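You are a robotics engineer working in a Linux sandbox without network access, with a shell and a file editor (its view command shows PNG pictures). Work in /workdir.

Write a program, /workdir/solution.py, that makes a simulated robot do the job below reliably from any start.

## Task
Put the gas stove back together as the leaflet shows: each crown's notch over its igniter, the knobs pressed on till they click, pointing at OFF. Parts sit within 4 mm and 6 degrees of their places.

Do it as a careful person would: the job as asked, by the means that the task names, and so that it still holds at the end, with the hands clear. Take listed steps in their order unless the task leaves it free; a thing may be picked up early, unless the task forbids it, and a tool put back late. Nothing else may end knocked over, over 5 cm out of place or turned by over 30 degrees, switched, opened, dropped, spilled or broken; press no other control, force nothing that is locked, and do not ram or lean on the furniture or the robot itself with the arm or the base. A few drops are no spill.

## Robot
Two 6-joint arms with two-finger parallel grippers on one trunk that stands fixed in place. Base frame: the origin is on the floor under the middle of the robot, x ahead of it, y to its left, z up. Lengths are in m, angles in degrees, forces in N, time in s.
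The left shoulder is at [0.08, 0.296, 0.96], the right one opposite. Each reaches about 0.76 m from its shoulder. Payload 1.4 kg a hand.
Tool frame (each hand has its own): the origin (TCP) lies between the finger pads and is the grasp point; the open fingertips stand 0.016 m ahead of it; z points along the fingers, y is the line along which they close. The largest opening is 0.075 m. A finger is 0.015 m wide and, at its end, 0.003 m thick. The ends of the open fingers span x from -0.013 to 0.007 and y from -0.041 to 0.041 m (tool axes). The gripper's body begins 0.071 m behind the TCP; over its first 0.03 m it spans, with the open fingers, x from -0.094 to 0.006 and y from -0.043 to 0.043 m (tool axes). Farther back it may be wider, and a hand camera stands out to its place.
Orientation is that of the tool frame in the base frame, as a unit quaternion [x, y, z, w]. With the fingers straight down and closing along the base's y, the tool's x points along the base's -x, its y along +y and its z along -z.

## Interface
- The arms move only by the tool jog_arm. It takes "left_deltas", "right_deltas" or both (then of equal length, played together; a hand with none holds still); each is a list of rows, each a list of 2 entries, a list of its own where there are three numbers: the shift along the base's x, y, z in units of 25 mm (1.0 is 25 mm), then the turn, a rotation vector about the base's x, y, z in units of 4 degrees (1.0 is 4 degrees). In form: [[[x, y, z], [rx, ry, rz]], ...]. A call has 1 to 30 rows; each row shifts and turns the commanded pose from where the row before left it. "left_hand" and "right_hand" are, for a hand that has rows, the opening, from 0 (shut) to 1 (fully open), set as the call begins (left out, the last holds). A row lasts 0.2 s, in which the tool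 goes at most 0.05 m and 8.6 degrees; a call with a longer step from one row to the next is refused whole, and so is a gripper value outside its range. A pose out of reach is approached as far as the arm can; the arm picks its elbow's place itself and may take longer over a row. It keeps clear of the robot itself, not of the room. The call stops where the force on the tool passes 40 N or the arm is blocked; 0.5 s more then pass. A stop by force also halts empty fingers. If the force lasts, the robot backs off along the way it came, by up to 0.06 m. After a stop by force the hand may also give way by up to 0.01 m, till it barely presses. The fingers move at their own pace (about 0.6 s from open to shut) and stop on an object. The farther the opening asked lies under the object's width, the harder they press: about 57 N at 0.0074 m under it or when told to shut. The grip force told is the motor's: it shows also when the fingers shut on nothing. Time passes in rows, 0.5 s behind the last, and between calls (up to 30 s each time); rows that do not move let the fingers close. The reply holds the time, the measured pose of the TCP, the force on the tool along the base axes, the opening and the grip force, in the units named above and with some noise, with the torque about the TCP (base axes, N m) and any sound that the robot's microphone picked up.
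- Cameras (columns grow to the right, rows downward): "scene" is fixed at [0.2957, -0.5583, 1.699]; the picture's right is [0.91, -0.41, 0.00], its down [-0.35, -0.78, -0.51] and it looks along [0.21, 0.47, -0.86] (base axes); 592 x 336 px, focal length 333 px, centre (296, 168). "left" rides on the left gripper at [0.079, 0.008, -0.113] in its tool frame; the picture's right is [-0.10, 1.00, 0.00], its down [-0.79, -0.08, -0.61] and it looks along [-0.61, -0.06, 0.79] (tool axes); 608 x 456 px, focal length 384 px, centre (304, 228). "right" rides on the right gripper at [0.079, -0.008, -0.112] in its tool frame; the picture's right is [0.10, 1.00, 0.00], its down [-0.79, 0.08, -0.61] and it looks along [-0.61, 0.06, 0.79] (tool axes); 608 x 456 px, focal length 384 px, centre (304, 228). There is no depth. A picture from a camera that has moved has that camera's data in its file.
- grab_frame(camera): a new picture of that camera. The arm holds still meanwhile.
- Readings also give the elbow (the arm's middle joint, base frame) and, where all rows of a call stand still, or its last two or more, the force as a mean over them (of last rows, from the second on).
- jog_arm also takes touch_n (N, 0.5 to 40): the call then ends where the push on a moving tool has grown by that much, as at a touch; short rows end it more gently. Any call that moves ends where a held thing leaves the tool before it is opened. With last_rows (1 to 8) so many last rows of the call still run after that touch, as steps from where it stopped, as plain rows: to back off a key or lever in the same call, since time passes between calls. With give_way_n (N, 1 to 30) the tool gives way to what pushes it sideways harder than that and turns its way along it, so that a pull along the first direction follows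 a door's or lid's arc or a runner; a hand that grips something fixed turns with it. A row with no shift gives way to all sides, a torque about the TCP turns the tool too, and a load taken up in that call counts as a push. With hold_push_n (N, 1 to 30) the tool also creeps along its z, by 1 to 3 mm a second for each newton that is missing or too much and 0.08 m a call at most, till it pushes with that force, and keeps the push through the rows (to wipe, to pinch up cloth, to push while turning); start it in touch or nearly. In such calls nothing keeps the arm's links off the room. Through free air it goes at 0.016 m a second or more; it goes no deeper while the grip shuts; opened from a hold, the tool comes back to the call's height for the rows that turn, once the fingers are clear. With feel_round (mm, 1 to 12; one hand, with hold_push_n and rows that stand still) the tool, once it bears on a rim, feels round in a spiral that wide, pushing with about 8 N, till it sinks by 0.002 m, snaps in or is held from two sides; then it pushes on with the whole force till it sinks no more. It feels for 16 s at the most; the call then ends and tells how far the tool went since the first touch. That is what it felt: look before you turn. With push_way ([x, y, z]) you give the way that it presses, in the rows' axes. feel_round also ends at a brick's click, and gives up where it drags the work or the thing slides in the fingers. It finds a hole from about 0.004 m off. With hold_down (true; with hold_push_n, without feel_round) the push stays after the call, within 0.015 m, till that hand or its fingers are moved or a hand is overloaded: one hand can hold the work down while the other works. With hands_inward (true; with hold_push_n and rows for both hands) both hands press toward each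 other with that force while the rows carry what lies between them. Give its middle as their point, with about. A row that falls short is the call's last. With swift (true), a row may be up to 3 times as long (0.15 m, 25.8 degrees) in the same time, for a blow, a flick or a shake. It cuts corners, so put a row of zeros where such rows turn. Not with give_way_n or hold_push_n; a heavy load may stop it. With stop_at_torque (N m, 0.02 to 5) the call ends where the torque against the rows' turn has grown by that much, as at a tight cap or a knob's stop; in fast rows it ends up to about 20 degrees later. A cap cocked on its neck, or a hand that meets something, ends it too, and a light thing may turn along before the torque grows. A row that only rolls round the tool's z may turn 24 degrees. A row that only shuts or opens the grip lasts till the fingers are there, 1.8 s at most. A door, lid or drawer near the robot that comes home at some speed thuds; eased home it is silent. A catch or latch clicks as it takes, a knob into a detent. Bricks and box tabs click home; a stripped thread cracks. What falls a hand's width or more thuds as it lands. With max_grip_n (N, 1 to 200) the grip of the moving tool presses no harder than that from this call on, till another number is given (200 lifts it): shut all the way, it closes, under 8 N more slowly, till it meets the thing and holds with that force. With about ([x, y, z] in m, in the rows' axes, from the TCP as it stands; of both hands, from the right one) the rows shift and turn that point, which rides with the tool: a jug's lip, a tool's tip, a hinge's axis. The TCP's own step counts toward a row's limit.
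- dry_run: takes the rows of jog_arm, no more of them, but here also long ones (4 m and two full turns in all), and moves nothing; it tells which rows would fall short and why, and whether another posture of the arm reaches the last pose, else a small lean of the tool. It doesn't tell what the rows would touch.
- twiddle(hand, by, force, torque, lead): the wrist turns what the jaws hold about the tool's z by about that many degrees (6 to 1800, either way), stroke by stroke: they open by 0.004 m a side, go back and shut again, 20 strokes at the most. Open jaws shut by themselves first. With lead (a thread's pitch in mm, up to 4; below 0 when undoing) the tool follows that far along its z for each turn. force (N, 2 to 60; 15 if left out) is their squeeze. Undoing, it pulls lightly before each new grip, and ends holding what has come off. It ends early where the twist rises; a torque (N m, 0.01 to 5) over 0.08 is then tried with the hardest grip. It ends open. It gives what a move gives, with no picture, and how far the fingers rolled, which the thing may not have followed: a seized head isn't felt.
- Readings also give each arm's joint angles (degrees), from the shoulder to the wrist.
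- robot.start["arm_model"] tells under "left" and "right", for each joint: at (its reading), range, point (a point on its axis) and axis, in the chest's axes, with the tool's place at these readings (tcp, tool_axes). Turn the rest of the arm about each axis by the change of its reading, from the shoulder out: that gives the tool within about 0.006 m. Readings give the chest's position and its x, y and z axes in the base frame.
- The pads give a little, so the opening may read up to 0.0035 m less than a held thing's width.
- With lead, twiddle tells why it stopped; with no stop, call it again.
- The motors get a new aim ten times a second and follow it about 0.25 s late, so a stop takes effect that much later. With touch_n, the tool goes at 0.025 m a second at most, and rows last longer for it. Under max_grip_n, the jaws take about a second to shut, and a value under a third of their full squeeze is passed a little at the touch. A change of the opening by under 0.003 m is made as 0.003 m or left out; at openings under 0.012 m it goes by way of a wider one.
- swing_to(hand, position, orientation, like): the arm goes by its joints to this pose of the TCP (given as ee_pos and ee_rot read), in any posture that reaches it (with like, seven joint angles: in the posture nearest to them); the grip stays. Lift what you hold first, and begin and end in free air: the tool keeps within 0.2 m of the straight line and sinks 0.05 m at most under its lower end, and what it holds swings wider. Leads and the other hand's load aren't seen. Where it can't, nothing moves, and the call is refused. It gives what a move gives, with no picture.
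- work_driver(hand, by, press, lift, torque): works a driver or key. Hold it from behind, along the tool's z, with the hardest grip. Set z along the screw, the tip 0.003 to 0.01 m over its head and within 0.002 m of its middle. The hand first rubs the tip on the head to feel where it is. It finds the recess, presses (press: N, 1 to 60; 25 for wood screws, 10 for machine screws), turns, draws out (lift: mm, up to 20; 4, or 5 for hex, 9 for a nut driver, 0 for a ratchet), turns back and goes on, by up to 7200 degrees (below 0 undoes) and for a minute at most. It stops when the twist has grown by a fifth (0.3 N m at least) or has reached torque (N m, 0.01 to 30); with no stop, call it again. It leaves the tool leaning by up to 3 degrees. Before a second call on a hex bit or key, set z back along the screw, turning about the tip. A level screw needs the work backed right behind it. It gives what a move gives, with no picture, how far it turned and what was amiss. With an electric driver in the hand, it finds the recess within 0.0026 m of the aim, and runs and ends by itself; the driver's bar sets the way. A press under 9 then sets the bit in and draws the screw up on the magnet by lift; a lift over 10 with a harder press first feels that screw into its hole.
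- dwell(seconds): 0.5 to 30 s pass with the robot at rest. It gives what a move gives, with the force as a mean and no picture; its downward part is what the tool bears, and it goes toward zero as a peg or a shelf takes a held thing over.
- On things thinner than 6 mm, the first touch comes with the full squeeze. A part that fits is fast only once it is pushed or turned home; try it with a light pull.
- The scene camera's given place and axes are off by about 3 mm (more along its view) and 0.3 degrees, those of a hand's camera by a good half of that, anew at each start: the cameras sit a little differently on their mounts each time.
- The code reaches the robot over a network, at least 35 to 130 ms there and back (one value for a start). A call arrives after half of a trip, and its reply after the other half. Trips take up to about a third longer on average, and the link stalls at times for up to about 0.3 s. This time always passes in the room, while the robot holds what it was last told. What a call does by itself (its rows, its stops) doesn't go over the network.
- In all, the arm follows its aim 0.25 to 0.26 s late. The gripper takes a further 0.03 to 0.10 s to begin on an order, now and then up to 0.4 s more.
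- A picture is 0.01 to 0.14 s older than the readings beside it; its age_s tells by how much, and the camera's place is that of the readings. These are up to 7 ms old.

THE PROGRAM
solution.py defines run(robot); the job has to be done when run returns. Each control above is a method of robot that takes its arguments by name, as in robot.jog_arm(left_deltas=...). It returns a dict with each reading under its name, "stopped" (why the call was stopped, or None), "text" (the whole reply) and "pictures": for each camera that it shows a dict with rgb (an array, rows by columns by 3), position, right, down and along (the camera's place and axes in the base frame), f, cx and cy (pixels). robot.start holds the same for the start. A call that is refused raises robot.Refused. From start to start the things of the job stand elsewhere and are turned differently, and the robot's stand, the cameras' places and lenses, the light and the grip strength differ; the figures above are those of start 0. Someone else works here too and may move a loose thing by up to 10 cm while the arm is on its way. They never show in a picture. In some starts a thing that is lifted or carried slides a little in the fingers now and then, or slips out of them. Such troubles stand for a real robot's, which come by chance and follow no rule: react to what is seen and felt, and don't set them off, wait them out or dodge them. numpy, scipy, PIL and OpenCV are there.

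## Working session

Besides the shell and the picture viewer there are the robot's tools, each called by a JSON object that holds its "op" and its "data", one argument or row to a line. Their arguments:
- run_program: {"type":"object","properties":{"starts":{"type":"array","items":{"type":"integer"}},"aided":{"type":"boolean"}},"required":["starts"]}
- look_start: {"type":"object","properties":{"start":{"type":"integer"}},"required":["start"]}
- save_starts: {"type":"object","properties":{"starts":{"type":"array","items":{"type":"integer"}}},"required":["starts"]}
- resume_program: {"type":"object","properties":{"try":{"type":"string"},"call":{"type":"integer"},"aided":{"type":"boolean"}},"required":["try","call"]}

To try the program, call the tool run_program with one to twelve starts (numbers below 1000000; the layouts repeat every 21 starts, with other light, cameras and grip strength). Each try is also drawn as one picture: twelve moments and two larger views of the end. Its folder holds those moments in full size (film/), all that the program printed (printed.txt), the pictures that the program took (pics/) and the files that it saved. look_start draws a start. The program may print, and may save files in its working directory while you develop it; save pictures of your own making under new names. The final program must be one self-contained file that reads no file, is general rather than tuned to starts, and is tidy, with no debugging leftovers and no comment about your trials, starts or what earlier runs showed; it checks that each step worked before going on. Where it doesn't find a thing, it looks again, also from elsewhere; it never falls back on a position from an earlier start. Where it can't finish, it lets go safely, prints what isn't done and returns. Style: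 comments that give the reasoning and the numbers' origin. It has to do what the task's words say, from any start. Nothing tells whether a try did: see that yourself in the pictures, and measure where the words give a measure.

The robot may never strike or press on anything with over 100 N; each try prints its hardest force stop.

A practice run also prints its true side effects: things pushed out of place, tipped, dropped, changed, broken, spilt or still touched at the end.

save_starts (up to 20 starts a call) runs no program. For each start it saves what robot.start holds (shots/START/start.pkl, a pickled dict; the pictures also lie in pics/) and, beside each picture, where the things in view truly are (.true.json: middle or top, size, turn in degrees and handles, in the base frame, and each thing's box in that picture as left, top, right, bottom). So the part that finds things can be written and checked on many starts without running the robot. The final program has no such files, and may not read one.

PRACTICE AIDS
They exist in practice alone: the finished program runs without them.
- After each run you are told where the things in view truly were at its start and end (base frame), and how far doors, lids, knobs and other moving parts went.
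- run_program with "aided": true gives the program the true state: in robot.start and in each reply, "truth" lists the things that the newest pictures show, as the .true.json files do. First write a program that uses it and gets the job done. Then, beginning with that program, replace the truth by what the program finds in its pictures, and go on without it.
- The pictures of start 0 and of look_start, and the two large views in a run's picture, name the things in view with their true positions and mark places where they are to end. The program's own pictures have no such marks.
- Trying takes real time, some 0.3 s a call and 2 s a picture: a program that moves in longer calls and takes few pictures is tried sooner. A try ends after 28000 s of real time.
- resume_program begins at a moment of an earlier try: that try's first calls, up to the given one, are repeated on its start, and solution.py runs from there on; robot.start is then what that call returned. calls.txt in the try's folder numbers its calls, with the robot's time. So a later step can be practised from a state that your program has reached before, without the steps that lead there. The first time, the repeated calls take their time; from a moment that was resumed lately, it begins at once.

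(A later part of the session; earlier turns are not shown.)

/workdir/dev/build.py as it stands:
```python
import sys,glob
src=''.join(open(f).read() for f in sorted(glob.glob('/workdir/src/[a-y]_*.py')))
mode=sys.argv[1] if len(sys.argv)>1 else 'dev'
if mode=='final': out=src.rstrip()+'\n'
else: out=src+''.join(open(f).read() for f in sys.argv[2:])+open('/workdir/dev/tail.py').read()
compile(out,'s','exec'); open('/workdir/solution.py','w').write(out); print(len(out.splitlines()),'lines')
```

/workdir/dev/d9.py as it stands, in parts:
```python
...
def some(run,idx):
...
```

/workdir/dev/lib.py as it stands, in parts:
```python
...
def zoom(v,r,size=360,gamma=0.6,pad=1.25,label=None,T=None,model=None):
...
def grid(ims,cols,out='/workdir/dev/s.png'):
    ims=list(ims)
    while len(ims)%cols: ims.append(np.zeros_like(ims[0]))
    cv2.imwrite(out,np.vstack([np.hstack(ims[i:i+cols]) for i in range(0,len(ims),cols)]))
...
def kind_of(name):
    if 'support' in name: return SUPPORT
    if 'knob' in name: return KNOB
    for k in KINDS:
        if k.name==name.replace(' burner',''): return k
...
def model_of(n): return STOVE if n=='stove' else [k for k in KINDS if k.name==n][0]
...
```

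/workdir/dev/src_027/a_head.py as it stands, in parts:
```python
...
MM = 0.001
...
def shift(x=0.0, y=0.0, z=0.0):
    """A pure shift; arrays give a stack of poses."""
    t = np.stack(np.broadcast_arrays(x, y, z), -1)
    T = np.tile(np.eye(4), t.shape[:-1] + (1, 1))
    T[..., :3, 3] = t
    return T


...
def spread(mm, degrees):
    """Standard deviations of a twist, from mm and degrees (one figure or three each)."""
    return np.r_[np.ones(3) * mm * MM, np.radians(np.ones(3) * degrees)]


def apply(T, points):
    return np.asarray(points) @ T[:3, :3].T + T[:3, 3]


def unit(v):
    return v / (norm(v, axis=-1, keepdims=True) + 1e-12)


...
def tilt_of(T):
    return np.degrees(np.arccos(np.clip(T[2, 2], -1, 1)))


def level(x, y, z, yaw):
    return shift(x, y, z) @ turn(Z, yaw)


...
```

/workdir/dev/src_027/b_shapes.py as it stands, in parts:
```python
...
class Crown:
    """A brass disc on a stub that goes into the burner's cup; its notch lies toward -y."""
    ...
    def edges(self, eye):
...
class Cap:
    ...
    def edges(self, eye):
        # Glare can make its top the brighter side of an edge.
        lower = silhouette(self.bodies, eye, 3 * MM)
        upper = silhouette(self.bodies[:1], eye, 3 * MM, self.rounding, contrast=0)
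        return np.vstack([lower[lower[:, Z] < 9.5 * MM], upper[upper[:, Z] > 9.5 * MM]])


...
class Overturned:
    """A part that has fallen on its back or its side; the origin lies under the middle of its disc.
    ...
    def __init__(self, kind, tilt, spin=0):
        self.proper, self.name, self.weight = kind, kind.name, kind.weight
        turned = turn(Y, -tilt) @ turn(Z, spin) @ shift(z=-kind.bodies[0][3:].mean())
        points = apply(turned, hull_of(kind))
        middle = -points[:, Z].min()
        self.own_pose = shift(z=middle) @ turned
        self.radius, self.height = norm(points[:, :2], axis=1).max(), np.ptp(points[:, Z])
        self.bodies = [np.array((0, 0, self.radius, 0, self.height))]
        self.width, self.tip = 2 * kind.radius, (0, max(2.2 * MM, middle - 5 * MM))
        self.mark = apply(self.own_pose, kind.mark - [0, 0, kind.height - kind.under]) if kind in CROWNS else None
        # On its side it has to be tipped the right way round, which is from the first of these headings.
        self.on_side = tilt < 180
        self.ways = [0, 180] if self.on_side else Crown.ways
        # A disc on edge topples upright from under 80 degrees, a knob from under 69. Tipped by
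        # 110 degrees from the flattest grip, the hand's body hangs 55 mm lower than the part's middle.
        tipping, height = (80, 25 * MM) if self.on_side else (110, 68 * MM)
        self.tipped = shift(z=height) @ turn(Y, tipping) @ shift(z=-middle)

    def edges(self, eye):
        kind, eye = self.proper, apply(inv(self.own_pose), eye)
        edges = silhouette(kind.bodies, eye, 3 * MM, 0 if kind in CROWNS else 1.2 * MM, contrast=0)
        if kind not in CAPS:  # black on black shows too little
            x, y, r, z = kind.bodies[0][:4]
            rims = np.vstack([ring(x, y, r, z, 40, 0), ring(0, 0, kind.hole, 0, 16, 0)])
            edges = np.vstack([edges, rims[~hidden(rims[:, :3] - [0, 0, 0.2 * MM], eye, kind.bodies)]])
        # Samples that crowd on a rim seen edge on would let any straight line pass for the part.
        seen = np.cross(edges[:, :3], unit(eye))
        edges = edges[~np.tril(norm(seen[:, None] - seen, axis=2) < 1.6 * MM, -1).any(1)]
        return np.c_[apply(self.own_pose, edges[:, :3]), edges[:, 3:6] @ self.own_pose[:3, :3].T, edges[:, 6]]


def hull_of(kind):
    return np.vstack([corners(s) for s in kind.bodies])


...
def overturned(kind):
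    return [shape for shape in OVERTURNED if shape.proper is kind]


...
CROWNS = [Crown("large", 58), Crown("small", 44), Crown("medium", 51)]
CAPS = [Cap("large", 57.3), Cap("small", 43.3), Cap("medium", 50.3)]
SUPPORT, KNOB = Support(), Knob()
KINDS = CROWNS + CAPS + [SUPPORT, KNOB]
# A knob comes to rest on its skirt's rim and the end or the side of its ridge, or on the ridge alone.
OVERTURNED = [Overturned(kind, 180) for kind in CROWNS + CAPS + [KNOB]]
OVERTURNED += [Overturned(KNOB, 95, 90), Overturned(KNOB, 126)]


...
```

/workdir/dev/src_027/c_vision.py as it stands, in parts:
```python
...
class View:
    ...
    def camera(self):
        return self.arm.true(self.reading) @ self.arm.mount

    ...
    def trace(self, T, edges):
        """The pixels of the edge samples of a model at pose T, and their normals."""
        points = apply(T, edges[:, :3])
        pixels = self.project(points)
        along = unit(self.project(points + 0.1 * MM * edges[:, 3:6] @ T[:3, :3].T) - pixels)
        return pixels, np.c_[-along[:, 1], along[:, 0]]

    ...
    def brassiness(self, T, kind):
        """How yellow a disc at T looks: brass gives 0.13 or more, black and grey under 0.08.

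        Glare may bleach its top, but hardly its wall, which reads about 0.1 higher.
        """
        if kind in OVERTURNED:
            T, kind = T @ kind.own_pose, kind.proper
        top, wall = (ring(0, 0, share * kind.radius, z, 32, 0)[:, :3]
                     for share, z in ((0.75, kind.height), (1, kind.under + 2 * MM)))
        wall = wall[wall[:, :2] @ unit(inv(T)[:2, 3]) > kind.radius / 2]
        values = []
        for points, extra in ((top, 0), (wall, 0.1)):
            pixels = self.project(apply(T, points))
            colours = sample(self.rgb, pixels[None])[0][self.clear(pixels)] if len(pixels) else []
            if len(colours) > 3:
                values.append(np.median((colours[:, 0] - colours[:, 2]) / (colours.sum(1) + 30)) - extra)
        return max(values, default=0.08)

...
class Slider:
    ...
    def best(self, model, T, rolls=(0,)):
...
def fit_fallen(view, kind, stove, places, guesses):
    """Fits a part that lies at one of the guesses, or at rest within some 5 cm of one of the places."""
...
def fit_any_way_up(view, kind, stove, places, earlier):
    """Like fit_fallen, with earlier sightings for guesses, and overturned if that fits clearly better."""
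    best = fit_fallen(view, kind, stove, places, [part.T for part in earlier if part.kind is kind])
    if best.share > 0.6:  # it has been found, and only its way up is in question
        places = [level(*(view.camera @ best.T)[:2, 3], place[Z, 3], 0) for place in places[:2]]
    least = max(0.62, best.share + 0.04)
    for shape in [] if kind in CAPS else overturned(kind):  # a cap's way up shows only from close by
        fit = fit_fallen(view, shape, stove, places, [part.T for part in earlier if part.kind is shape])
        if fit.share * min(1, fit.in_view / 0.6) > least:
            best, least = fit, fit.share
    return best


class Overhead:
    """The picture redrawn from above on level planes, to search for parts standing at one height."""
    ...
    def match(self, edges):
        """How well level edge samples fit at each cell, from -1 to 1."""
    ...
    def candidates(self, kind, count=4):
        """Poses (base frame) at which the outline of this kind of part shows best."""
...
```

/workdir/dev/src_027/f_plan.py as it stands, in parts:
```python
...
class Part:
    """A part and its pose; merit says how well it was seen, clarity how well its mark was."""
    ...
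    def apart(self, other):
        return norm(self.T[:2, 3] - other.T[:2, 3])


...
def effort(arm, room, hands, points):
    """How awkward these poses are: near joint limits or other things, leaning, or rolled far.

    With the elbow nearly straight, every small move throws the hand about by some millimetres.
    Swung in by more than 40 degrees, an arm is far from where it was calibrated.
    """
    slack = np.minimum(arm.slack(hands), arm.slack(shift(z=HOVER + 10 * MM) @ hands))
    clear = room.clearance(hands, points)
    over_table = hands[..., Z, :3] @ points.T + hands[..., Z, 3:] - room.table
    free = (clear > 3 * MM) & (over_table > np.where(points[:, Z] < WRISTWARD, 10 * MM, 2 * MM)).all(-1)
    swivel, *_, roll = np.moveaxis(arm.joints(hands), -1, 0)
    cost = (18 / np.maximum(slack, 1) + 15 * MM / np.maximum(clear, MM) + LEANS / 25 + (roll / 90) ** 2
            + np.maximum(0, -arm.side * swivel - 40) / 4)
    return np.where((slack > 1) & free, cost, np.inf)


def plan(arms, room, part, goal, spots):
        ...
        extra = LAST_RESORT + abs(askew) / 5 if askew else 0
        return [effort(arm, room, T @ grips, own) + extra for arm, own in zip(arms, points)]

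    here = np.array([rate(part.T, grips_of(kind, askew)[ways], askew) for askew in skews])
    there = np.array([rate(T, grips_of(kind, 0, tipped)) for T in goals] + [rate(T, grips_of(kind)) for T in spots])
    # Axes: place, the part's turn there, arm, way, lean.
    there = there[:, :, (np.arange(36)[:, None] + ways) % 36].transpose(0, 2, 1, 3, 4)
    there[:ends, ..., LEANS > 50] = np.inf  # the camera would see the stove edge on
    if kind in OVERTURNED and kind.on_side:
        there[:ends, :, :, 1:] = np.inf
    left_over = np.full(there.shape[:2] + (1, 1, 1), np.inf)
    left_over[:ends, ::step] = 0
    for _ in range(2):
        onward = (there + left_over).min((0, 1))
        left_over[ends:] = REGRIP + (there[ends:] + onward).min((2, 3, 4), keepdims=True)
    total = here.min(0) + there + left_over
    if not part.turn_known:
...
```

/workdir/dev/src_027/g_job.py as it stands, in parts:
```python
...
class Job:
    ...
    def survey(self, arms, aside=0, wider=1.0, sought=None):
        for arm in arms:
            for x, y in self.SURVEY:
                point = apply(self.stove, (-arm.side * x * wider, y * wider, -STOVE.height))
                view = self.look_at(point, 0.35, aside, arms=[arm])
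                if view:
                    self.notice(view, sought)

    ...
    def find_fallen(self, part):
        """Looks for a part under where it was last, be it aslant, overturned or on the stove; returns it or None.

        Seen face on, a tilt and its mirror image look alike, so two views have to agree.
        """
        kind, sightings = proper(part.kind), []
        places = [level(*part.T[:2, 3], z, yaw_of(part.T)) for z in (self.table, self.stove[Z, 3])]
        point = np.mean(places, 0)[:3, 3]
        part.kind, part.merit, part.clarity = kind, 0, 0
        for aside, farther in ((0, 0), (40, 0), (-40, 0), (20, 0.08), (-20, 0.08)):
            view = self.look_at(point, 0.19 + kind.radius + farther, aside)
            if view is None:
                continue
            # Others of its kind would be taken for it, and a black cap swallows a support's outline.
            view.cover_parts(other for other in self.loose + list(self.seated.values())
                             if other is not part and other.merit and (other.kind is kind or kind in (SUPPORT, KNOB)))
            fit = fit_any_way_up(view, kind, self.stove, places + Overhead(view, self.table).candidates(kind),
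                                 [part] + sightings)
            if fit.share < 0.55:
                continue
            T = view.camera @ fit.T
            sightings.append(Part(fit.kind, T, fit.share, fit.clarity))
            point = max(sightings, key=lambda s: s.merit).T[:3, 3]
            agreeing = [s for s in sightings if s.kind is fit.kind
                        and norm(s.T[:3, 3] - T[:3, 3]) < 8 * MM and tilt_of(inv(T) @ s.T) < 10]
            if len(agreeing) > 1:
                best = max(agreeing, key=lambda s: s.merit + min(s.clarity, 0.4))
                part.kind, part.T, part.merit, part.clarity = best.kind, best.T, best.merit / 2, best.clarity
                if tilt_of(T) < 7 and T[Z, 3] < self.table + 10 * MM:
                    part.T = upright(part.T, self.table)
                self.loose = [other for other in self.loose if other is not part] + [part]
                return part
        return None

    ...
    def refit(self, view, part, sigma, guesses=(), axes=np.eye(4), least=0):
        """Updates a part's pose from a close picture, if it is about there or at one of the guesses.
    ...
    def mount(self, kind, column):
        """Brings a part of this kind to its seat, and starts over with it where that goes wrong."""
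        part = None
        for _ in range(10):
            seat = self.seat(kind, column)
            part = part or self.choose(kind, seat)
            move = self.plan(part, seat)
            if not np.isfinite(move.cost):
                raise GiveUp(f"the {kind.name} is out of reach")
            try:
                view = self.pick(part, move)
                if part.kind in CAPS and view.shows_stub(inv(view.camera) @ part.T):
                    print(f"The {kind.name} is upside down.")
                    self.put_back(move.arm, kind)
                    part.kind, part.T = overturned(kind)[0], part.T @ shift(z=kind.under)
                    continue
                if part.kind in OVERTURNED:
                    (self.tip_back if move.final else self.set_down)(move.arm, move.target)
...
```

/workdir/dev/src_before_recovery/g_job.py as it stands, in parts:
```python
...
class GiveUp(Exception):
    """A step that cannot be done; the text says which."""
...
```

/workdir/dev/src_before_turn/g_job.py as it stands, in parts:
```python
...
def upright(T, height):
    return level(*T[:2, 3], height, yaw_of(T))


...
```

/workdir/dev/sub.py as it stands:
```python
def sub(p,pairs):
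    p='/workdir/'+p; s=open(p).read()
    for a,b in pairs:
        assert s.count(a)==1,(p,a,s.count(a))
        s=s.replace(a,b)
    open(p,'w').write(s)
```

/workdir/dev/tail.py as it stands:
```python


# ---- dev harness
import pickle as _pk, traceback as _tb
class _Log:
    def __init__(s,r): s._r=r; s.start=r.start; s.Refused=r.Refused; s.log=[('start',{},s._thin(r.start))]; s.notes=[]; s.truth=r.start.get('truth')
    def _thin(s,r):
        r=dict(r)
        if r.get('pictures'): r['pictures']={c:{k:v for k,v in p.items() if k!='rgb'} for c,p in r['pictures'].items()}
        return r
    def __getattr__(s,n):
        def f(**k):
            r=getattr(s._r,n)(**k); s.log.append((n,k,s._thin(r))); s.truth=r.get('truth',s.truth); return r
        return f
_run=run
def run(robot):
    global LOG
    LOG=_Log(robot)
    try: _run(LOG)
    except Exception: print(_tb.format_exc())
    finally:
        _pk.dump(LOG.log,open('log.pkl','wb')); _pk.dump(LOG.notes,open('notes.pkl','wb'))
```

```bash
cd /workdir; cat > /tmp/e1.py <<'EOF'
exec(open('/workdir/dev/sub.py').read())
sub('src/c_vision.py',[
('''        Glare may bleach its top, but hardly its wall, which reads about 0.1 higher.
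''','''        Glare may bleach its top, but hardly its wall, which reads about 0.1 higher. From over
        55 degrees the wall is too narrow to be told from the wood beside it.
'''),
('''        wall = wall[wall[:, :2] @ unit(inv(T)[:2, 3]) > kind.radius / 2]
''','''        sight = unit(inv(T)[:3, 3])
        wall = wall[(wall[:, :2] @ unit(sight[:2]) > kind.radius / 2) & (abs(sight[Z]) < 0.82)]
'''),
('''    if best.share > 0.6:  # it has been found, and only its way up is in question
        places = [level(*(view.camera @ best.T)[:2, 3], place[Z, 3], 0) for place in places[:2]]
    least = max(0.62, best.share + 0.04)
    for shape in [] if kind in CAPS else overturned(kind):  # a cap's way up shows only from close by
''','''    # A cap's way up shows only from close by, while a knob's pointer settles it at once.
    if kind in CAPS or kind is KNOB and best.share > 0.7 and best.clarity > 0.8:
        return best
    if best.share > 0.6:  # it has been found, and only its way up is in question
        places = [level(*(view.camera @ best.T)[:2, 3], place[Z, 3], 0) for place in places[:2]]
    least = max(0.62, best.share + 0.04)
    for shape in overturned(kind):
'''),
])
sub('src/b_shapes.py',[
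('''(0, max(2.2 * MM, middle - 5 * MM))''','''(0, max(middle / 3, middle - 5 * MM))'''),
('''        # On its side it has to be tipped the right way round, which is from the first of these headings.
        self.on_side = tilt < 180
        self.ways = [0, 180] if self.on_side else Crown.ways
''','''        # A knob on its side has to be tipped the right way round, which is from the first of its headings.
        self.ways = [0, 180] if kind is KNOB else Crown.ways
'''),
('''(80, 25 * MM) if self.on_side else (110, 68 * MM)''','''(80, 25 * MM) if kind is KNOB else (110, 68 * MM)'''),
('''        if kind not in CAPS:  # black on black shows too little
''','''        if kind in CAPS:  # black on black shows too little for its stub, but it is darker than what it lies on
            edges[:, 6] = edges[:, Z] > 9.5 * MM
        else:
'''),
('''# A knob comes to rest on its skirt's rim and the end or the side of its ridge, or on the ridge alone.
OVERTURNED = [Overturned(kind, 180) for kind in CROWNS + CAPS + [KNOB]]
OVERTURNED += [Overturned(KNOB, 95, 90), Overturned(KNOB, 126)]
''','''# A knob comes to rest on its skirt's rim and the end or the side of its ridge.
OVERTURNED = [Overturned(kind, 180) for kind in CROWNS + CAPS] + [Overturned(KNOB, 95, 90), Overturned(KNOB, 126)]
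'''),
])
sub('src/f_plan.py',[
('''WRISTWARD, 10 * MM, 2 * MM)).all(-1)''','''WRISTWARD, 10 * MM, 0)).all(-1)'''),
('''    if kind in OVERTURNED and kind.on_side:''','''    if kind in overturned(KNOB):'''),
])
sub('src/g_job.py',[
('''        Seen face on, a tilt and its mirror image look alike, so two views have to agree.
        """''','''        Seen face on, a tilt and its mirror image look alike, so two views have to agree.
        Farther off than 0.16 m the views are too flat to be trusted; that is left to a survey.
        """'''),
('''            fit = fit_any_way_up(view, kind, self.stove, places + Overhead(view, self.table).candidates(kind),
                                 [part] + sightings)
            if fit.share < 0.55:
                continue
            T = view.camera @ fit.T
''','''            near = [T for T in Overhead(view, self.table).candidates(kind, 8) if part.apart(Part(kind, T)) < 0.16]
            fit = fit_any_way_up(view, kind, self.stove, places + near[:4], [part] + sightings)
            T = view.camera @ fit.T
            if fit.share < 0.55 or part.apart(Part(kind, T)) > 0.16:
                continue
'''),
('''                part.kind, part.T, part.merit, part.clarity = best.kind, best.T, best.merit / 2, best.clarity
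                if tilt_of(T) < 7 and T[Z, 3] < self.table + 10 * MM:
                    part.T = upright(part.T, self.table)
''','''                part.kind, part.merit, part.clarity = best.kind, best.merit / 2, best.clarity
                # On the table it lies either level or fully aslant, and never lower than the top.
                flat = tilt_of(best.T) < 0.6 * kind.aslant and best.T[Z, 3] < self.table + 10 * MM
                sunk = max(0, self.table - apply(best.T, hull_of(best.kind))[:, Z].min())
                part.T = upright(best.T, self.table) if flat else shift(z=sunk) @ best.T
'''),
('''                raise GiveUp(f"the {kind.name} is out of reach")
''','''                print(f"The {kind.name} seems to lie out of reach.")
                part = self.find_fallen(part)
                continue
'''),
])
EOF
python3 /tmp/e1.py; grep -n "on_side" src/*; grep -n "refit\|pick\|lower" runs/027_start4/trace.txt | sed -n 1,400p | awk -F'[][]' '$2>=440 && $2<=860' | cut -c1-200
```

```text
177:[441]   lower -1.2 calls 8 (-0.4 0.2 -1.2 | 0.1 0.2 -0.0) F [-0.6  1.1  1. ]
178:[442]   refit True 0.76 (-0.5 -0.2 -0.7 | 0.2 0.2 0.0)
179:[446]   lower -0.3 calls 4 (0.5 -0.3 -0.3 | -0.1 0.0 -0.0) F [-0.6  0.6  0.6]
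181:[450]   refit True 0.94 (0.2 -0.8 -0.3 | -0.5 -0.2 -0.1)
182:[450] picked (-0.1 -0.3 -0.0 | -0.4 -0.2 -0.0) gap 0.0566
185:[458]   lower 13.2 calls 7 (3.5 -2.8 13.2 | -0.7 -0.6 -0.3) F [ 3.7 -2.7 -3.8]
187:[460] pick right lean 45 (410.2 -5.5 750.4 | -0.7 -0.3 -0.5) clarity 0.00 cost 7 askew -0 q [ 38.  35. 124. -23.  -8.  -9.]
188:[464]   refit True 0.94 (-0.4 0.3 0.2 | 0.7 0.1 -0.0)
189:[470]   lower 0.6 calls 6 (-0.1 -0.1 0.6 | 0.2 0.1 0.2) F [-0.5 -0.5  0.7]
190:[471]   refit True 0.80 (1.4 0.3 4.0 | -0.3 0.2 0.0)
191:[473]   lower -1.8 calls 2 (0.1 -0.3 -1.8 | -0.3 0.0 -0.2) F [-0.8 -0.9  1.1]
216:[547] pick left lean 35 (409.7 -5.7 748.8 | 0.0 0.0 1.8) clarity 0.00 cost 6 askew -0 q [-39.  38. 110.  -1.  11.  16.]
217:[549]   refit True 0.75 (0.7 0.4 -4.4 | 0.3 0.2 0.0)
218:[559]   lower -1.0 calls 10 (-0.2 0.2 -1.0 | 0.1 -0.1 -0.1) F [-0.2  1.2  0.1]
219:[560]   refit True 0.72 (-0.7 -0.8 -0.4 | 0.3 0.2 0.0)
220:[561]   lower 0.4 calls 1 (0.5 0.3 0.4 | -0.1 -0.3 0.0) F [-0.8  1.7  0.3]
222:[565]   refit True 0.82 (0.4 -0.4 0.2 | -0.0 -0.1 0.0)
223:[565] picked (0.4 -0.4 -0.2 | 0.0 0.1 0.0) gap 0.0562
226:[573]   lower 12.2 calls 7 (2.8 -3.6 12.2 | -0.8 -0.4 -0.2) F [-0.8  0.1 -1.9]
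228:[575] pick right lean 45 (413.7 -10.1 750.3 | -0.2 -0.1 1.7) clarity 0.00 cost 7 askew 0 q [ 39.  34. 125. -24.  -2.  -2.]
229:[579]   refit True 0.96 (0.3 -0.1 -0.0 | 0.4 -0.1 -0.0)
230:[587]   lower -0.4 calls 8 (0.5 -0.3 -0.4 | -0.1 -0.2 -0.1) F [0.  0.3 0.7]
231:[588]   refit True 0.87 (0.7 -0.4 -0.3 | 0.0 0.1 0.0)
232:[590]   lower 0.6 calls 2 (-0.4 -0.3 0.6 | 0.1 0.2 -0.0) F [-0.2  0.   0.8]
241:[623] pick right lean 30 (371.7 -332.5 748.8 | 0.0 0.0 1.1) clarity 0.00 cost 6 askew 0 q [ -5.  16. 145. -11.   2.   3.]
242:[625]   refit True 0.87 (0.8 -0.3 -3.2 | -0.1 -0.0 -0.0)
243:[632]   lower 0.0 calls 7 (-0.0 -0.0 0.0 | -0.1 0.1 0.1) F [ 0.4 -0.1  0.6]
244:[633]   refit True 0.80 (0.1 0.2 -0.5 | -0.1 -0.0 -0.0)
245:[636]   lower 0.2 calls 3 (0.4 -0.5 0.2 | 0.0 -0.2 0.1) F [0.8 0.2 0.6]
247:[640]   refit True 1.00 (-0.4 0.2 0.5 | -0.1 0.6 0.0)
248:[640] picked (-0.9 0.3 0.3 | -0.1 0.9 -0.0) gap 0.0496
268:[678] pick right lean 35 (505.7 -297.5 748.8 | 0.0 0.0 -6.4) clarity 0.00 cost 6 askew -0 q [ -7.  43.  97.  28. -33. -67.]
269:[681]   refit True 1.00 (-0.8 -0.4 -5.8 | -0.2 0.0 -0.0)
270:[687]   lower 0.7 calls 6 (-0.0 0.1 0.7 | 0.0 -0.0 0.2) F [-1.5  1.   0.8]
271:[688]   refit True 0.95 (0.4 0.1 0.1 | -0.2 0.1 0.0)
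272:[690]   lower -0.4 calls 2 (-0.1 -0.0 -0.4 | 0.1 0.2 -0.2) F [-1.4  0.3  0.6]
274:[694]   refit True 0.88 (-0.9 0.2 -0.2 | -0.3 0.4 0.2)
275:[694] picked (-0.8 0.3 0.2 | -0.3 0.2 0.5) gap 0.05
278:[702]   lower 12.2 calls 7 (2.4 1.3 12.2 | 0.5 -0.4 -0.1) F [1.2 0.2 0.5]
280:[704] pick right lean 45 (506.9 -295.9 749.0 | -0.1 0.1 -6.2) clarity 0.00 cost 8 askew 0 q [-11.  44. 100.  21. -43. -69.]
281:[706]   refit True 0.98 (0.2 -2.2 -0.5 | 0.1 -0.1 -0.0)
282:[714]   lower -0.4 calls 8 (0.3 -0.5 -0.4 | 0.1 0.1 0.1) F [-0.8  1.4  1. ]
283:[715]   refit True 0.98 (0.1 0.1 -0.6 | 0.1 -0.1 0.0)
284:[718]   lower -1.5 calls 3 (-0.5 0.0 -1.5 | 0.1 0.1 -0.2) F [-0.6  0.5  0.1]
286:[722]   refit True 0.92 (-0.2 -0.1 1.7 | -2.2 -0.9 0.3)
287:[722] picked (-0.2 0.0 3.2 | -2.3 -1.0 0.5) gap 0.0496
289:[732]   lower 0.3 calls 7 (0.5 0.4 0.3 | -0.1 -0.1 -0.2) F [-1.2 -1.  -0.2]
295:[739] pick right lean 30 (360.9 -282.5 748.8 | 0.0 0.0 0.5) clarity 0.00 cost 6 askew 0 q [  4.  14. 148. -12.   2.   3.]
296:[741]   refit True 0.91 (0.9 1.1 -3.1 | -0.2 -0.1 0.0)
297:[749]   lower -0.7 calls 8 (0.5 0.5 -0.7 | -0.2 -0.0 -0.0) F [-0.7  0.   0.5]
298:[750]   refit True 0.80 (0.0 0.0 -0.1 | -0.1 0.2 0.0)
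299:[752]   lower 0.1 calls 2 (-0.5 -0.1 0.1 | -0.0 0.4 -0.1) F [-0.3 -0.1 -1.1]
301:[756]   refit True 0.89 (-0.4 0.3 0.2 | -0.2 0.4 0.1)
302:[756] picked (0.2 0.3 0.1 | -0.2 -0.0 0.2) gap 0.0496
305:[758]   refit True 0.95 (0.0 0.2 0.7 | 0.3 -0.3 0.0)
308:[762]   lower 0.3 calls 4 (-0.2 0.2 0.3 | -0.1 -0.0 0.0) F [-2.2 -1.8 -1.4]
309:[763]   refit True 0.84 (-0.3 -0.2 -0.3 | 0.0 0.2 -0.0)
312:[768]   lower -1.9 calls 5 (-0.5 -0.2 -1.9 | 0.0 0.2 0.0) F [ 1.1  0.7 -2. ]
313:[773]   lower 0.0 calls 5 (0.3 -0.1 0.0 | -0.1 0.2 -0.0) F [ 1.1  0.2 -1.1]
314:[774]   refit True 0.88 (-0.1 -0.0 0.2 | 0.6 -1.4 -0.0)
318:[778]   refit True 0.91 (0.1 0.8 -0.8 | -0.2 0.9 -0.0)
321:[780] pick right lean 40 (446.2 -503.4 748.8 | 0.0 0.0 4.0) clarity 0.00 cost 6 askew 0 q [-28.  32. 125. -17.  -1.  -2.]
322:[782]   refit True 0.78 (0.4 0.5 -2.9 | -0.1 0.1 -0.0)
323:[789]   lower 0.3 calls 7 (-0.0 -0.1 0.3 | -0.3 -0.0 0.1) F [-1.3 -0.5  0.6]
324:[790]   refit True 0.61 (0.6 1.7 -0.2 | -0.3 0.3 0.0)
325:[794]   lower -0.8 calls 4 (0.5 0.1 -0.8 | -0.2 0.0 -0.2) F [-0.1  0.4  0.7]
327:[798]   refit True 0.85 (-0.1 -0.1 0.4 | -1.0 0.6 0.1)
328:[798] picked (-0.5 0.1 1.1 | -0.8 0.6 0.3) gap 0.0425
340:[811] pick right lean 40 (485.1 -488.6 748.8 | 0.0 0.0 -1.3) clarity 0.00 cost 6 askew -0 q [-24.  36. 117. -13.  -2.  -2.]
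341:[813]   refit True 0.89 (-2.1 0.2 -6.2 | -0.1 0.2 0.0)
342:[819]   lower 0.7 calls 6 (-0.3 0.1 0.7 | -0.2 0.2 0.3) F [ 1.2 -1.7  0.6]
343:[820]   refit True 0.65 (0.2 0.8 -0.2 | -0.1 0.1 -0.0)
344:[824]   lower 0.3 calls 4 (0.4 -0.1 0.3 | 0.2 0.0 0.0) F [-1.3  0.3  1.1]
346:[828]   refit True 0.74 (0.4 -0.1 0.3 | -0.1 0.2 0.0)
347:[828] picked (0.1 -0.0 -0.0 | -0.3 0.2 0.0) gap 0.0425
350:[837]   lower 12.1 calls 8 (4.1 -2.3 12.1 | -0.5 -0.8 -0.1) F [ 0.6  1.  -0.3]
352:[839] pick right lean 45 (488.0 -490.1 748.7 | -0.8 -0.2 -1.4) clarity 0.00 cost 7 askew 0 q [-22.  36. 122. -24.   7.   6.]
353:[841]   refit True 0.95 (-0.2 0.1 -0.6 | -0.1 0.0 -0.0)
354:[848]   lower -0.5 calls 7 (0.1 -0.5 -0.5 | -0.2 0.0 -0.1) F [-0.6  0.2  2. ]
355:[849]   refit True 0.89 (-0.0 0.0 -0.8 | -0.1 0.1 -0.0)
356:[852]   lower -0.4 calls 3 (-0.3 0.5 -0.4 | -0.1 0.3 0.2) F [-0.8  0.  -2. ]
358:[856]   refit True 0.91 (0.4 -0.4 1.0 | -0.4 0.2 -0.0)
359:[856] picked (0.9 -0.7 1.4 | -0.3 -0.1 -0.2) gap 0.0425
```

```bash
cd /workdir; cat > dev/e1.py <<'EOF'
import sys; sys.argv.append('x')
exec(open('/workdir/dev/d9.py').read())
job=Job.__new__(Job); ims=[]
for v in some('027_start4',(464,471,579,588,706,715,841,849)):
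    m,T0,T,sh=v.fits[0]; m2=overturned(m)[0]; p=Part(m2,v.camera@T0)
    sig=spread((3.5,3.5,3),(.5,.5,3)) if v.i in (464,579,706,841) else spread(1,(.5,.5,1.5))
    r=job.refit(v,p,sig); T1=inv(v.camera)@p.T
    print(v.i,'old %.2f'%sh,(inv(T0)@T)[:3,3].round(4)*1000,'new %.2f'%r,(inv(T0)@T1)[:3,3].round(4)*1000); ims.append(zoom(v,None,300,T=T1,model=m2,label=str(v.i)))
grid(ims,4)
for v in some('027_start4',(392,394,396,398,400,480,482,484,488,514)):
    m,_,T,sh=v.fits[0]; print(v.i,'brass %.3f'%v.brassiness(T,m),'el %.0f'%np.degrees(np.arcsin(unit(inv(T)[:3,3])[2])))
EOF
OMP_NUM_THREADS=1 timeout 500 python3 dev/e1.py
```

```text
464 old 0.94 [-0.4  0.3  0.2] new 0.92 [-0.2  0.5  0.1]
471 old 0.80 [1.4 0.3 4. ] new 0.72 [ 0.3 -0.5 -0.7]
579 old 0.96 [ 0.3 -0.1 -0. ] new 0.94 [ 0.3 -0.1 -0. ]
588 old 0.87 [ 0.7 -0.4 -0.3] new 0.87 [ 0.7 -0.4 -0.3]
706 old 0.98 [ 0.2 -2.2 -0.5] new 0.98 [ 0.2 -2.3 -0.5]
715 old 0.98 [ 0.1  0.1 -0.6] new 0.98 [ 0.1  0.1 -0.6]
841 old 0.95 [-0.2  0.1 -0.6] new 0.95 [-0.3  0.1 -0.6]
849 old 0.89 [-0.   0.  -0.8] new 0.86 [-0.   0.  -0.8]
392 brass 0.000 el 68
394 brass 0.006 el 68
396 brass 0.000 el 67
398 brass -0.002 el 68
400 brass -0.000 el 67
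480 brass -0.005 el 68
482 brass 0.000 el 69
484 brass -0.001 el 68
488 brass 0.001 el 66
514 brass -0.006 el 69
```

View /workdir/dev/s.png

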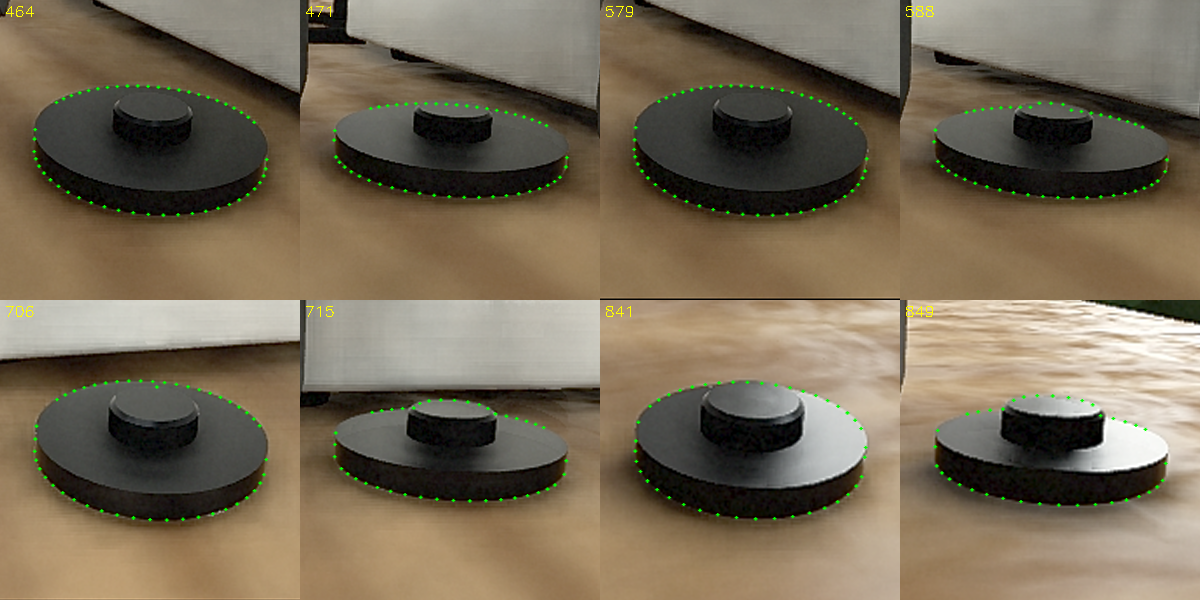

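```bash
cd /workdir; cat > dev/e2.py <<'EOF'
import sys,re
runs=sys.argv[1:]
exec(open('/workdir/dev/d9.py').read())
for run in runs:
    txt=open(glob.glob(f'/workdir/runs/{run}')[0]+'/trace.txt').read().splitlines(); jobs={}; cur=[]
    for l in txt:
        m=re.match(r'\[(\d+)\]\s+fallen fit',l)
        if m: cur.append(int(m.group(1)))
        m=re.match(r'\[(\d+)\] fallen (.*?) \(([-\d.]+) ([-\d.]+)',l)
        if m:
            for i in cur: jobs[i]=(m.group(2),float(m.group(3))/1000,float(m.group(4))/1000)
            cur=[]
    jobs={i:j for i,j in jobs.items() if j[0]=='knob'}
    for v in some(run,jobs):
        name,x,y=jobs[v.i]; k=model_of(name); tb=v.S[2,3]-.057
        tr=[t for t in (v.truth or []) if kind_of(t['name']) is k]
        if not tr: continue
        t=min(tr,key=lambda t:np.hypot(t['centre'][0]-x,t['centre'][1]-y))
        places=[level(x,y,z,0) for z in (tb,v.S[2,3])]
        near=[T for T in Overhead(v,tb).candidates(k,8) if np.hypot(T[0,3]-x,T[1,3]-y)<.16]
        u=fit_fallen(v,k,v.S,places+near[:4],[]); f=fit_any_way_up(v,k,v.S,places+near[:4],[]); W=v.camera@f.T
        print(run,v.i,'true tilt',t['tilt'],'upright %.2f clar %.2f'%(u.share,u.clarity),'->','over %.0f'%tilt_of(f.kind.own_pose) if f.kind in OVERTURNED else 'up tilt %.0f'%tilt_of(W),'%.2f'%f.share,'off %.0f'%(1000*np.hypot(*(W[:2,3]-t['centre'][:2]))),flush=True)
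EOF
(OMP_NUM_THREADS=1 timeout 560 python3 dev/e2.py 027_start10 025_start9 > /tmp/a.txt 2>&1 &) ; OMP_NUM_THREADS=1 timeout 560 python3 dev/e2.py 027_start2 027_start4 > /tmp/b.txt 2>&1; sleep 5; cat /tmp/a.txt /tmp/b.txt
```

```text
027_start10 786 true tilt 94 upright 0.33 clar 0.24 -> over 95 0.95 off 9
027_start10 788 true tilt 94 upright 0.51 clar 0.24 -> over 95 0.92 off 8
027_start10 818 true tilt 0 upright 0.85 clar 2.87 -> up tilt 1 0.85 off 1
027_start10 820 true tilt 0 upright 0.91 clar 1.54 -> up tilt 17 0.91 off 2
027_start10 822 true tilt 0 upright 0.85 clar 2.52 -> up tilt 0 0.85 off 0
027_start10 973 true tilt 126 upright 0.39 clar 0.48 -> over 126 0.89 off 10
027_start10 975 true tilt 126 upright 0.35 clar 0.23 -> over 126 0.78 off 10
027_start10 977 true tilt 126 upright 0.42 clar 0.06 -> over 126 0.82 off 9
027_start10 1079 true tilt 126 upright 0.57 clar 0.00 -> up tilt 43 0.57 off 60
027_start10 1081 true tilt 126 upright 0.59 clar 0.27 -> over 126 0.74 off 8
027_start10 1083 true tilt 126 upright 0.58 clar 0.34 -> over 126 0.87 off 8
027_start10 1110 true tilt 126 upright 0.36 clar 0.23 -> over 126 0.76 off 7
027_start10 1112 true tilt 126 upright 0.53 clar 0.05 -> over 126 0.82 off 7
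027_start10 1144 true tilt 126 upright 0.45 clar 0.22 -> over 126 0.79 off 6
027_start10 1146 true tilt 126 upright 0.45 clar 0.18 -> over 126 0.84 off 5
027_start10 1181 true tilt 0 upright 0.81 clar 1.73 -> up tilt 2 0.81 off 5
027_start10 1183 true tilt 0 upright 0.78 clar 2.08 -> up tilt 0 0.78 off 5
027_start10 1185 true tilt 0 upright 0.76 clar 2.13 -> up tilt 2 0.76 off 5
027_start10 1187 true tilt 0 upright 0.79 clar 1.75 -> up tilt 2 0.79 off 5
027_start10 1195 true tilt 0 upright 0.80 clar 2.00 -> up tilt 2 0.80 off 5
027_start10 1197 true tilt 0 upright 0.77 clar 2.08 -> up tilt 2 0.77 off 5
027_start10 1199 true tilt 0 upright 0.80 clar 2.30 -> up tilt 1 0.80 off 5
027_start2 663 true tilt 126 upright 0.46 clar 0.03 -> over 126 0.84 off 17
027_start2 665 true tilt 126 upright 0.51 clar 0.18 -> over 126 0.95 off 17
027_start2 699 true tilt 126 upright 0.60 clar 0.31 -> over 126 0.90 off 13
027_start2 701 true tilt 126 upright 0.58 clar 0.07 -> over 126 0.73 off 11
027_start2 745 true tilt 0 upright 0.88 clar 0.93 -> up tilt 12 0.88 off 13
027_start2 747 true tilt 0 upright 0.78 clar 2.40 -> up tilt 1 0.78 off 110
027_start2 755 true tilt 0 upright 0.85 clar 0.81 -> up tilt 9 0.85 off 12
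027_start2 757 true tilt 0 upright 0.76 clar 2.05 -> up tilt 1 0.76 off 110
027_start2 759 true tilt 0 upright 0.85 clar 1.43 -> up tilt 17 0.85 off 11
027_start2 867 true tilt 0 upright 0.81 clar 2.52 -> up tilt 4 0.81 off 10
027_start2 869 true tilt 0 upright 0.85 clar 2.12 -> up tilt 1 0.85 off 11
027_start2 871 true tilt 0 upright 0.76 clar 2.50 -> up tilt 2 0.76 off 9
027_start2 955 true tilt 0 upright 0.84 clar 1.57 -> up tilt 1 0.84 off 5
027_start2 957 true tilt 0 upright 0.78 clar 0.01 -> up tilt 4 0.78 off 35
027_start2 959 true tilt 0 upright 0.79 clar 2.35 -> up tilt 0 0.79 off 5
027_start4 1095 true tilt 0 upright 1.00 clar 2.12 -> up tilt 2 1.00 off 15
027_start4 1097 true tilt 0 upright 0.90 clar 1.49 -> up tilt 15 0.90 off 15
027_start4 1099 true tilt 0 upright 0.89 clar 1.81 -> up tilt 2 0.89 off 13
027_start4 1177 true tilt 0 upright 0.95 clar 2.32 -> up tilt 1 0.95 off 9
027_start4 1179 true tilt 0 upright 0.92 clar 2.54 -> up tilt 1 0.92 off 8
027_start4 1287 true tilt 0 upright 0.88 clar 2.83 -> up tilt 0 0.88 off 10
027_start4 1289 true tilt 0 upright 0.89 clar 2.99 -> up tilt 1 0.89 off 11
```

```bash
cd /workdir; python3 dev/build.py dev dev/trace.py dev/drop2.py; awk 'length>120' solution.py | head -3 | cut -c1-100; df -h /workdir | tail -1
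```

```text
1937 lines
_wrap(Job,'find_stove',lambda r,b,job:(_state(job),say('stove',_f(job.stove),[(p.kind.name[:9],round
def _pick_b(job,part,m): _INS['n']=0; say('pick',m.arm.name,'lean %.0f'%np.degrees(np.arccos(-m.grip
    sh=r or max(f.share for f in _LASTFIT[-2:]); say('  refit',bool(r),'%.2f'%sh,_f(inv(T0)@part.T))
/dev/vda        252G  6.2G   75G   8% /
```

{"op": "run_program", "data": {
  "starts": [4,10,12],
  "aided": true
}}

```text
start 4: the program ran to its end; ended at 2150 s after 1144 calls; force stops 0; side effects: none; picture: runs/028_start4/film.png
truly, at the start (base frame, m): gas stove middle [0.594, -0.049, 0.776], turned -91.0 degrees; large burner crown middle [0.402, 0.119, 0.751], turned -134.0 degrees; large burner cap middle [0.376, -0.017, 0.746], turned 147.0 degrees; square pan support middle [0.663, 0.315, 0.762], turned 141.0 degrees; small burner crown middle [0.471, -0.407, 0.751], turned -84.0 degrees; small burner cap middle [0.454, -0.504, 0.746], turned 176.0 degrees; square pan support middle [0.458, 0.249, 0.762], turned 165.0 degrees; medium burner crown middle [0.482, -0.316, 0.751], turned -5.0 degrees; medium burner cap middle [0.381, -0.334, 0.746], turned 105.0 degrees; square pan support middle [0.646, -0.386, 0.762], turned 162.0 degrees; control knob middle [0.353, 0.233, 0.751], turned -172.0 degrees; control knob middle [0.365, -0.174, 0.751], turned -113.0 degrees; control knob middle [0.454, 0.368, 0.751], turned 97.0 degrees
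truly, at the end (base frame, m): gas stove middle [0.594, -0.049, 0.776], turned -91.0 degrees; large burner crown middle [0.617, 0.086, 0.805], turned -91.0 degrees; large burner cap middle [0.616, 0.086, 0.816], turned 32.0 degrees; square pan support middle [0.615, -0.048, 0.814], turned 179.0 degrees; small burner crown middle [0.615, -0.05, 0.805], turned -91.0 degrees; small burner cap middle [0.615, -0.05, 0.816], turned -127.0 degrees; square pan support middle [0.617, 0.085, 0.814], turned 179.0 degrees; medium burner crown middle [0.613, -0.184, 0.805], turned -91.0 degrees; medium burner cap middle [0.612, -0.183, 0.816], turned 137.0 degrees; square pan support middle [0.613, -0.186, 0.814], turned 179.0 degrees; control knob middle [0.507, 0.087, 0.812], turned -90.0 degrees; control knob middle [0.503, -0.183, 0.812], turned -91.0 degrees; control knob middle [0.505, -0.048, 0.812], turned -91.0 degrees
The large cap was dropped.
The large cap is upside down.
The medium cap was dropped.
The small cap was dropped.
The knob was dropped.
The knob was dropped.
The knob was dropped.
The stove is put together.

start 10: the program ran to its end; ended at 2416 s after 1275 calls; force stops 0; side effects: none; picture: runs/028_start10/film.png
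truly, at the start (base frame, m): gas stove middle [0.665, -0.059, 0.776], turned -86.0 degrees; large burner crown middle [0.467, 0.104, 0.751], turned -72.0 degrees; large burner cap middle [0.466, -0.052, 0.746], turned -114.0 degrees; square pan support middle [0.759, 0.266, 0.762], turned 160.0 degrees; small burner crown middle [0.468, -0.406, 0.751], turned -138.0 degrees; small burner cap middle [0.538, -0.505, 0.746], turned -171.0 degrees; square pan support middle [0.457, 0.251, 0.762], turned -15.0 degrees; medium burner crown middle [0.431, -0.314, 0.751], turned 10.0 degrees; medium burner cap middle [0.478, -0.205, 0.746], turned 81.0 degrees; square pan support middle [0.668, -0.458, 0.762], turned 61.0 degrees; control knob middle [0.39, 0.119, 0.751], turned 175.0 degrees; control knob middle [0.439, -0.14, 0.751], turned -8.0 degrees; control knob middle [0.511, 0.441, 0.751], turned 41.0 degrees
truly, at the end (base frame, m): gas stove middle [0.665, -0.059, 0.776], turned -86.0 degrees; large burner crown middle [0.677, 0.078, 0.805], turned -87.0 degrees; large burner cap middle [0.678, 0.078, 0.816], turned -108.0 degrees; square pan support middle [0.686, -0.059, 0.814], turned 94.0 degrees; small burner crown middle [0.687, -0.057, 0.805], turned -86.0 degrees; small burner cap middle [0.686, -0.056, 0.816], turned -126.0 degrees; square pan support middle [0.676, 0.076, 0.814], turned 4.0 degrees; medium burner crown middle [0.697, -0.193, 0.805], turned -86.0 degrees; medium burner cap middle [0.697, -0.194, 0.816], turned 79.0 degrees; square pan support middle [0.696, -0.193, 0.814], turned 94.0 degrees; control knob middle [0.567, 0.069, 0.812], turned -86.0 degrees; control knob middle [0.586, -0.2, 0.812], turned -86.0 degrees; control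 knob middle [0.577, -0.066, 0.812], turned -84.0 degrees
The large cap was dropped.
The medium cap was dropped.
The small cap was dropped.
The knob was dropped.
The knob was dropped.
The knob was dropped.
The stove is put together.

start 12: the program ran to its end; ended at 2296 s after 1103 calls; force stops 0; side effects: ring knob0 on the floor; picture: runs/028_start12/film.png
truly, at the start (base frame, m): gas stove middle [0.588, -0.12, 0.776], turned -90.0 degrees; large burner crown middle [0.383, 0.05, 0.751], turned -10.0 degrees; large burner cap middle [0.401, -0.151, 0.746], turned -86.0 degrees; square pan support middle [0.662, 0.248, 0.762], turned -58.0 degrees; small burner crown middle [0.504, -0.476, 0.751], turned -52.0 degrees; small burner cap middle [0.404, -0.456, 0.746], turned -37.0 degrees; square pan support middle [0.459, 0.193, 0.762], turned -97.0 degrees; medium burner crown middle [0.396, -0.361, 0.751], turned 91.0 degrees; medium burner cap middle [0.496, -0.387, 0.746], turned 133.0 degrees; square pan support middle [0.638, -0.422, 0.762], turned 0.0 degrees; control knob middle [0.349, 0.147, 0.751], turned -100.0 degrees; control knob middle [0.41, -0.243, 0.751], turned -170.0 degrees; control knob middle [0.526, 0.303, 0.751], turned -16.0 degrees
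truly, at the end (base frame, m): gas stove middle [0.588, -0.12, 0.776], turned -90.0 degrees; large burner crown middle [0.61, 0.014, 0.805], turned -90.0 degrees; large burner cap middle [0.61, 0.015, 0.816], turned -83.0 degrees; square pan support middle [0.611, -0.121, 0.814], turned 90.0 degrees; small burner crown middle [0.61, -0.12, 0.805], turned -90.0 degrees; small burner cap middle [0.61, -0.119, 0.816], turned 12.0 degrees; square pan support middle [0.61, 0.014, 0.814], turned -90.0 degrees; medium burner crown middle [0.608, -0.255, 0.805], turned -90.0 degrees; medium burner cap middle [0.608, -0.254, 0.816], turned 74.0 degrees; square pan support middle [0.609, -0.256, 0.814], turned 0.0 degrees; control knob middle [0.499, -0.254, 0.812], turned -91.0 degrees; control knob middle [0.501, 0.016, 0.812], turned -91.0 degrees
The large cap was dropped.
The medium cap was dropped.
The small cap was dropped.
The knob was dropped.
The knob was dropped.
GAVE UP no knob was found
The stove is put together.
```

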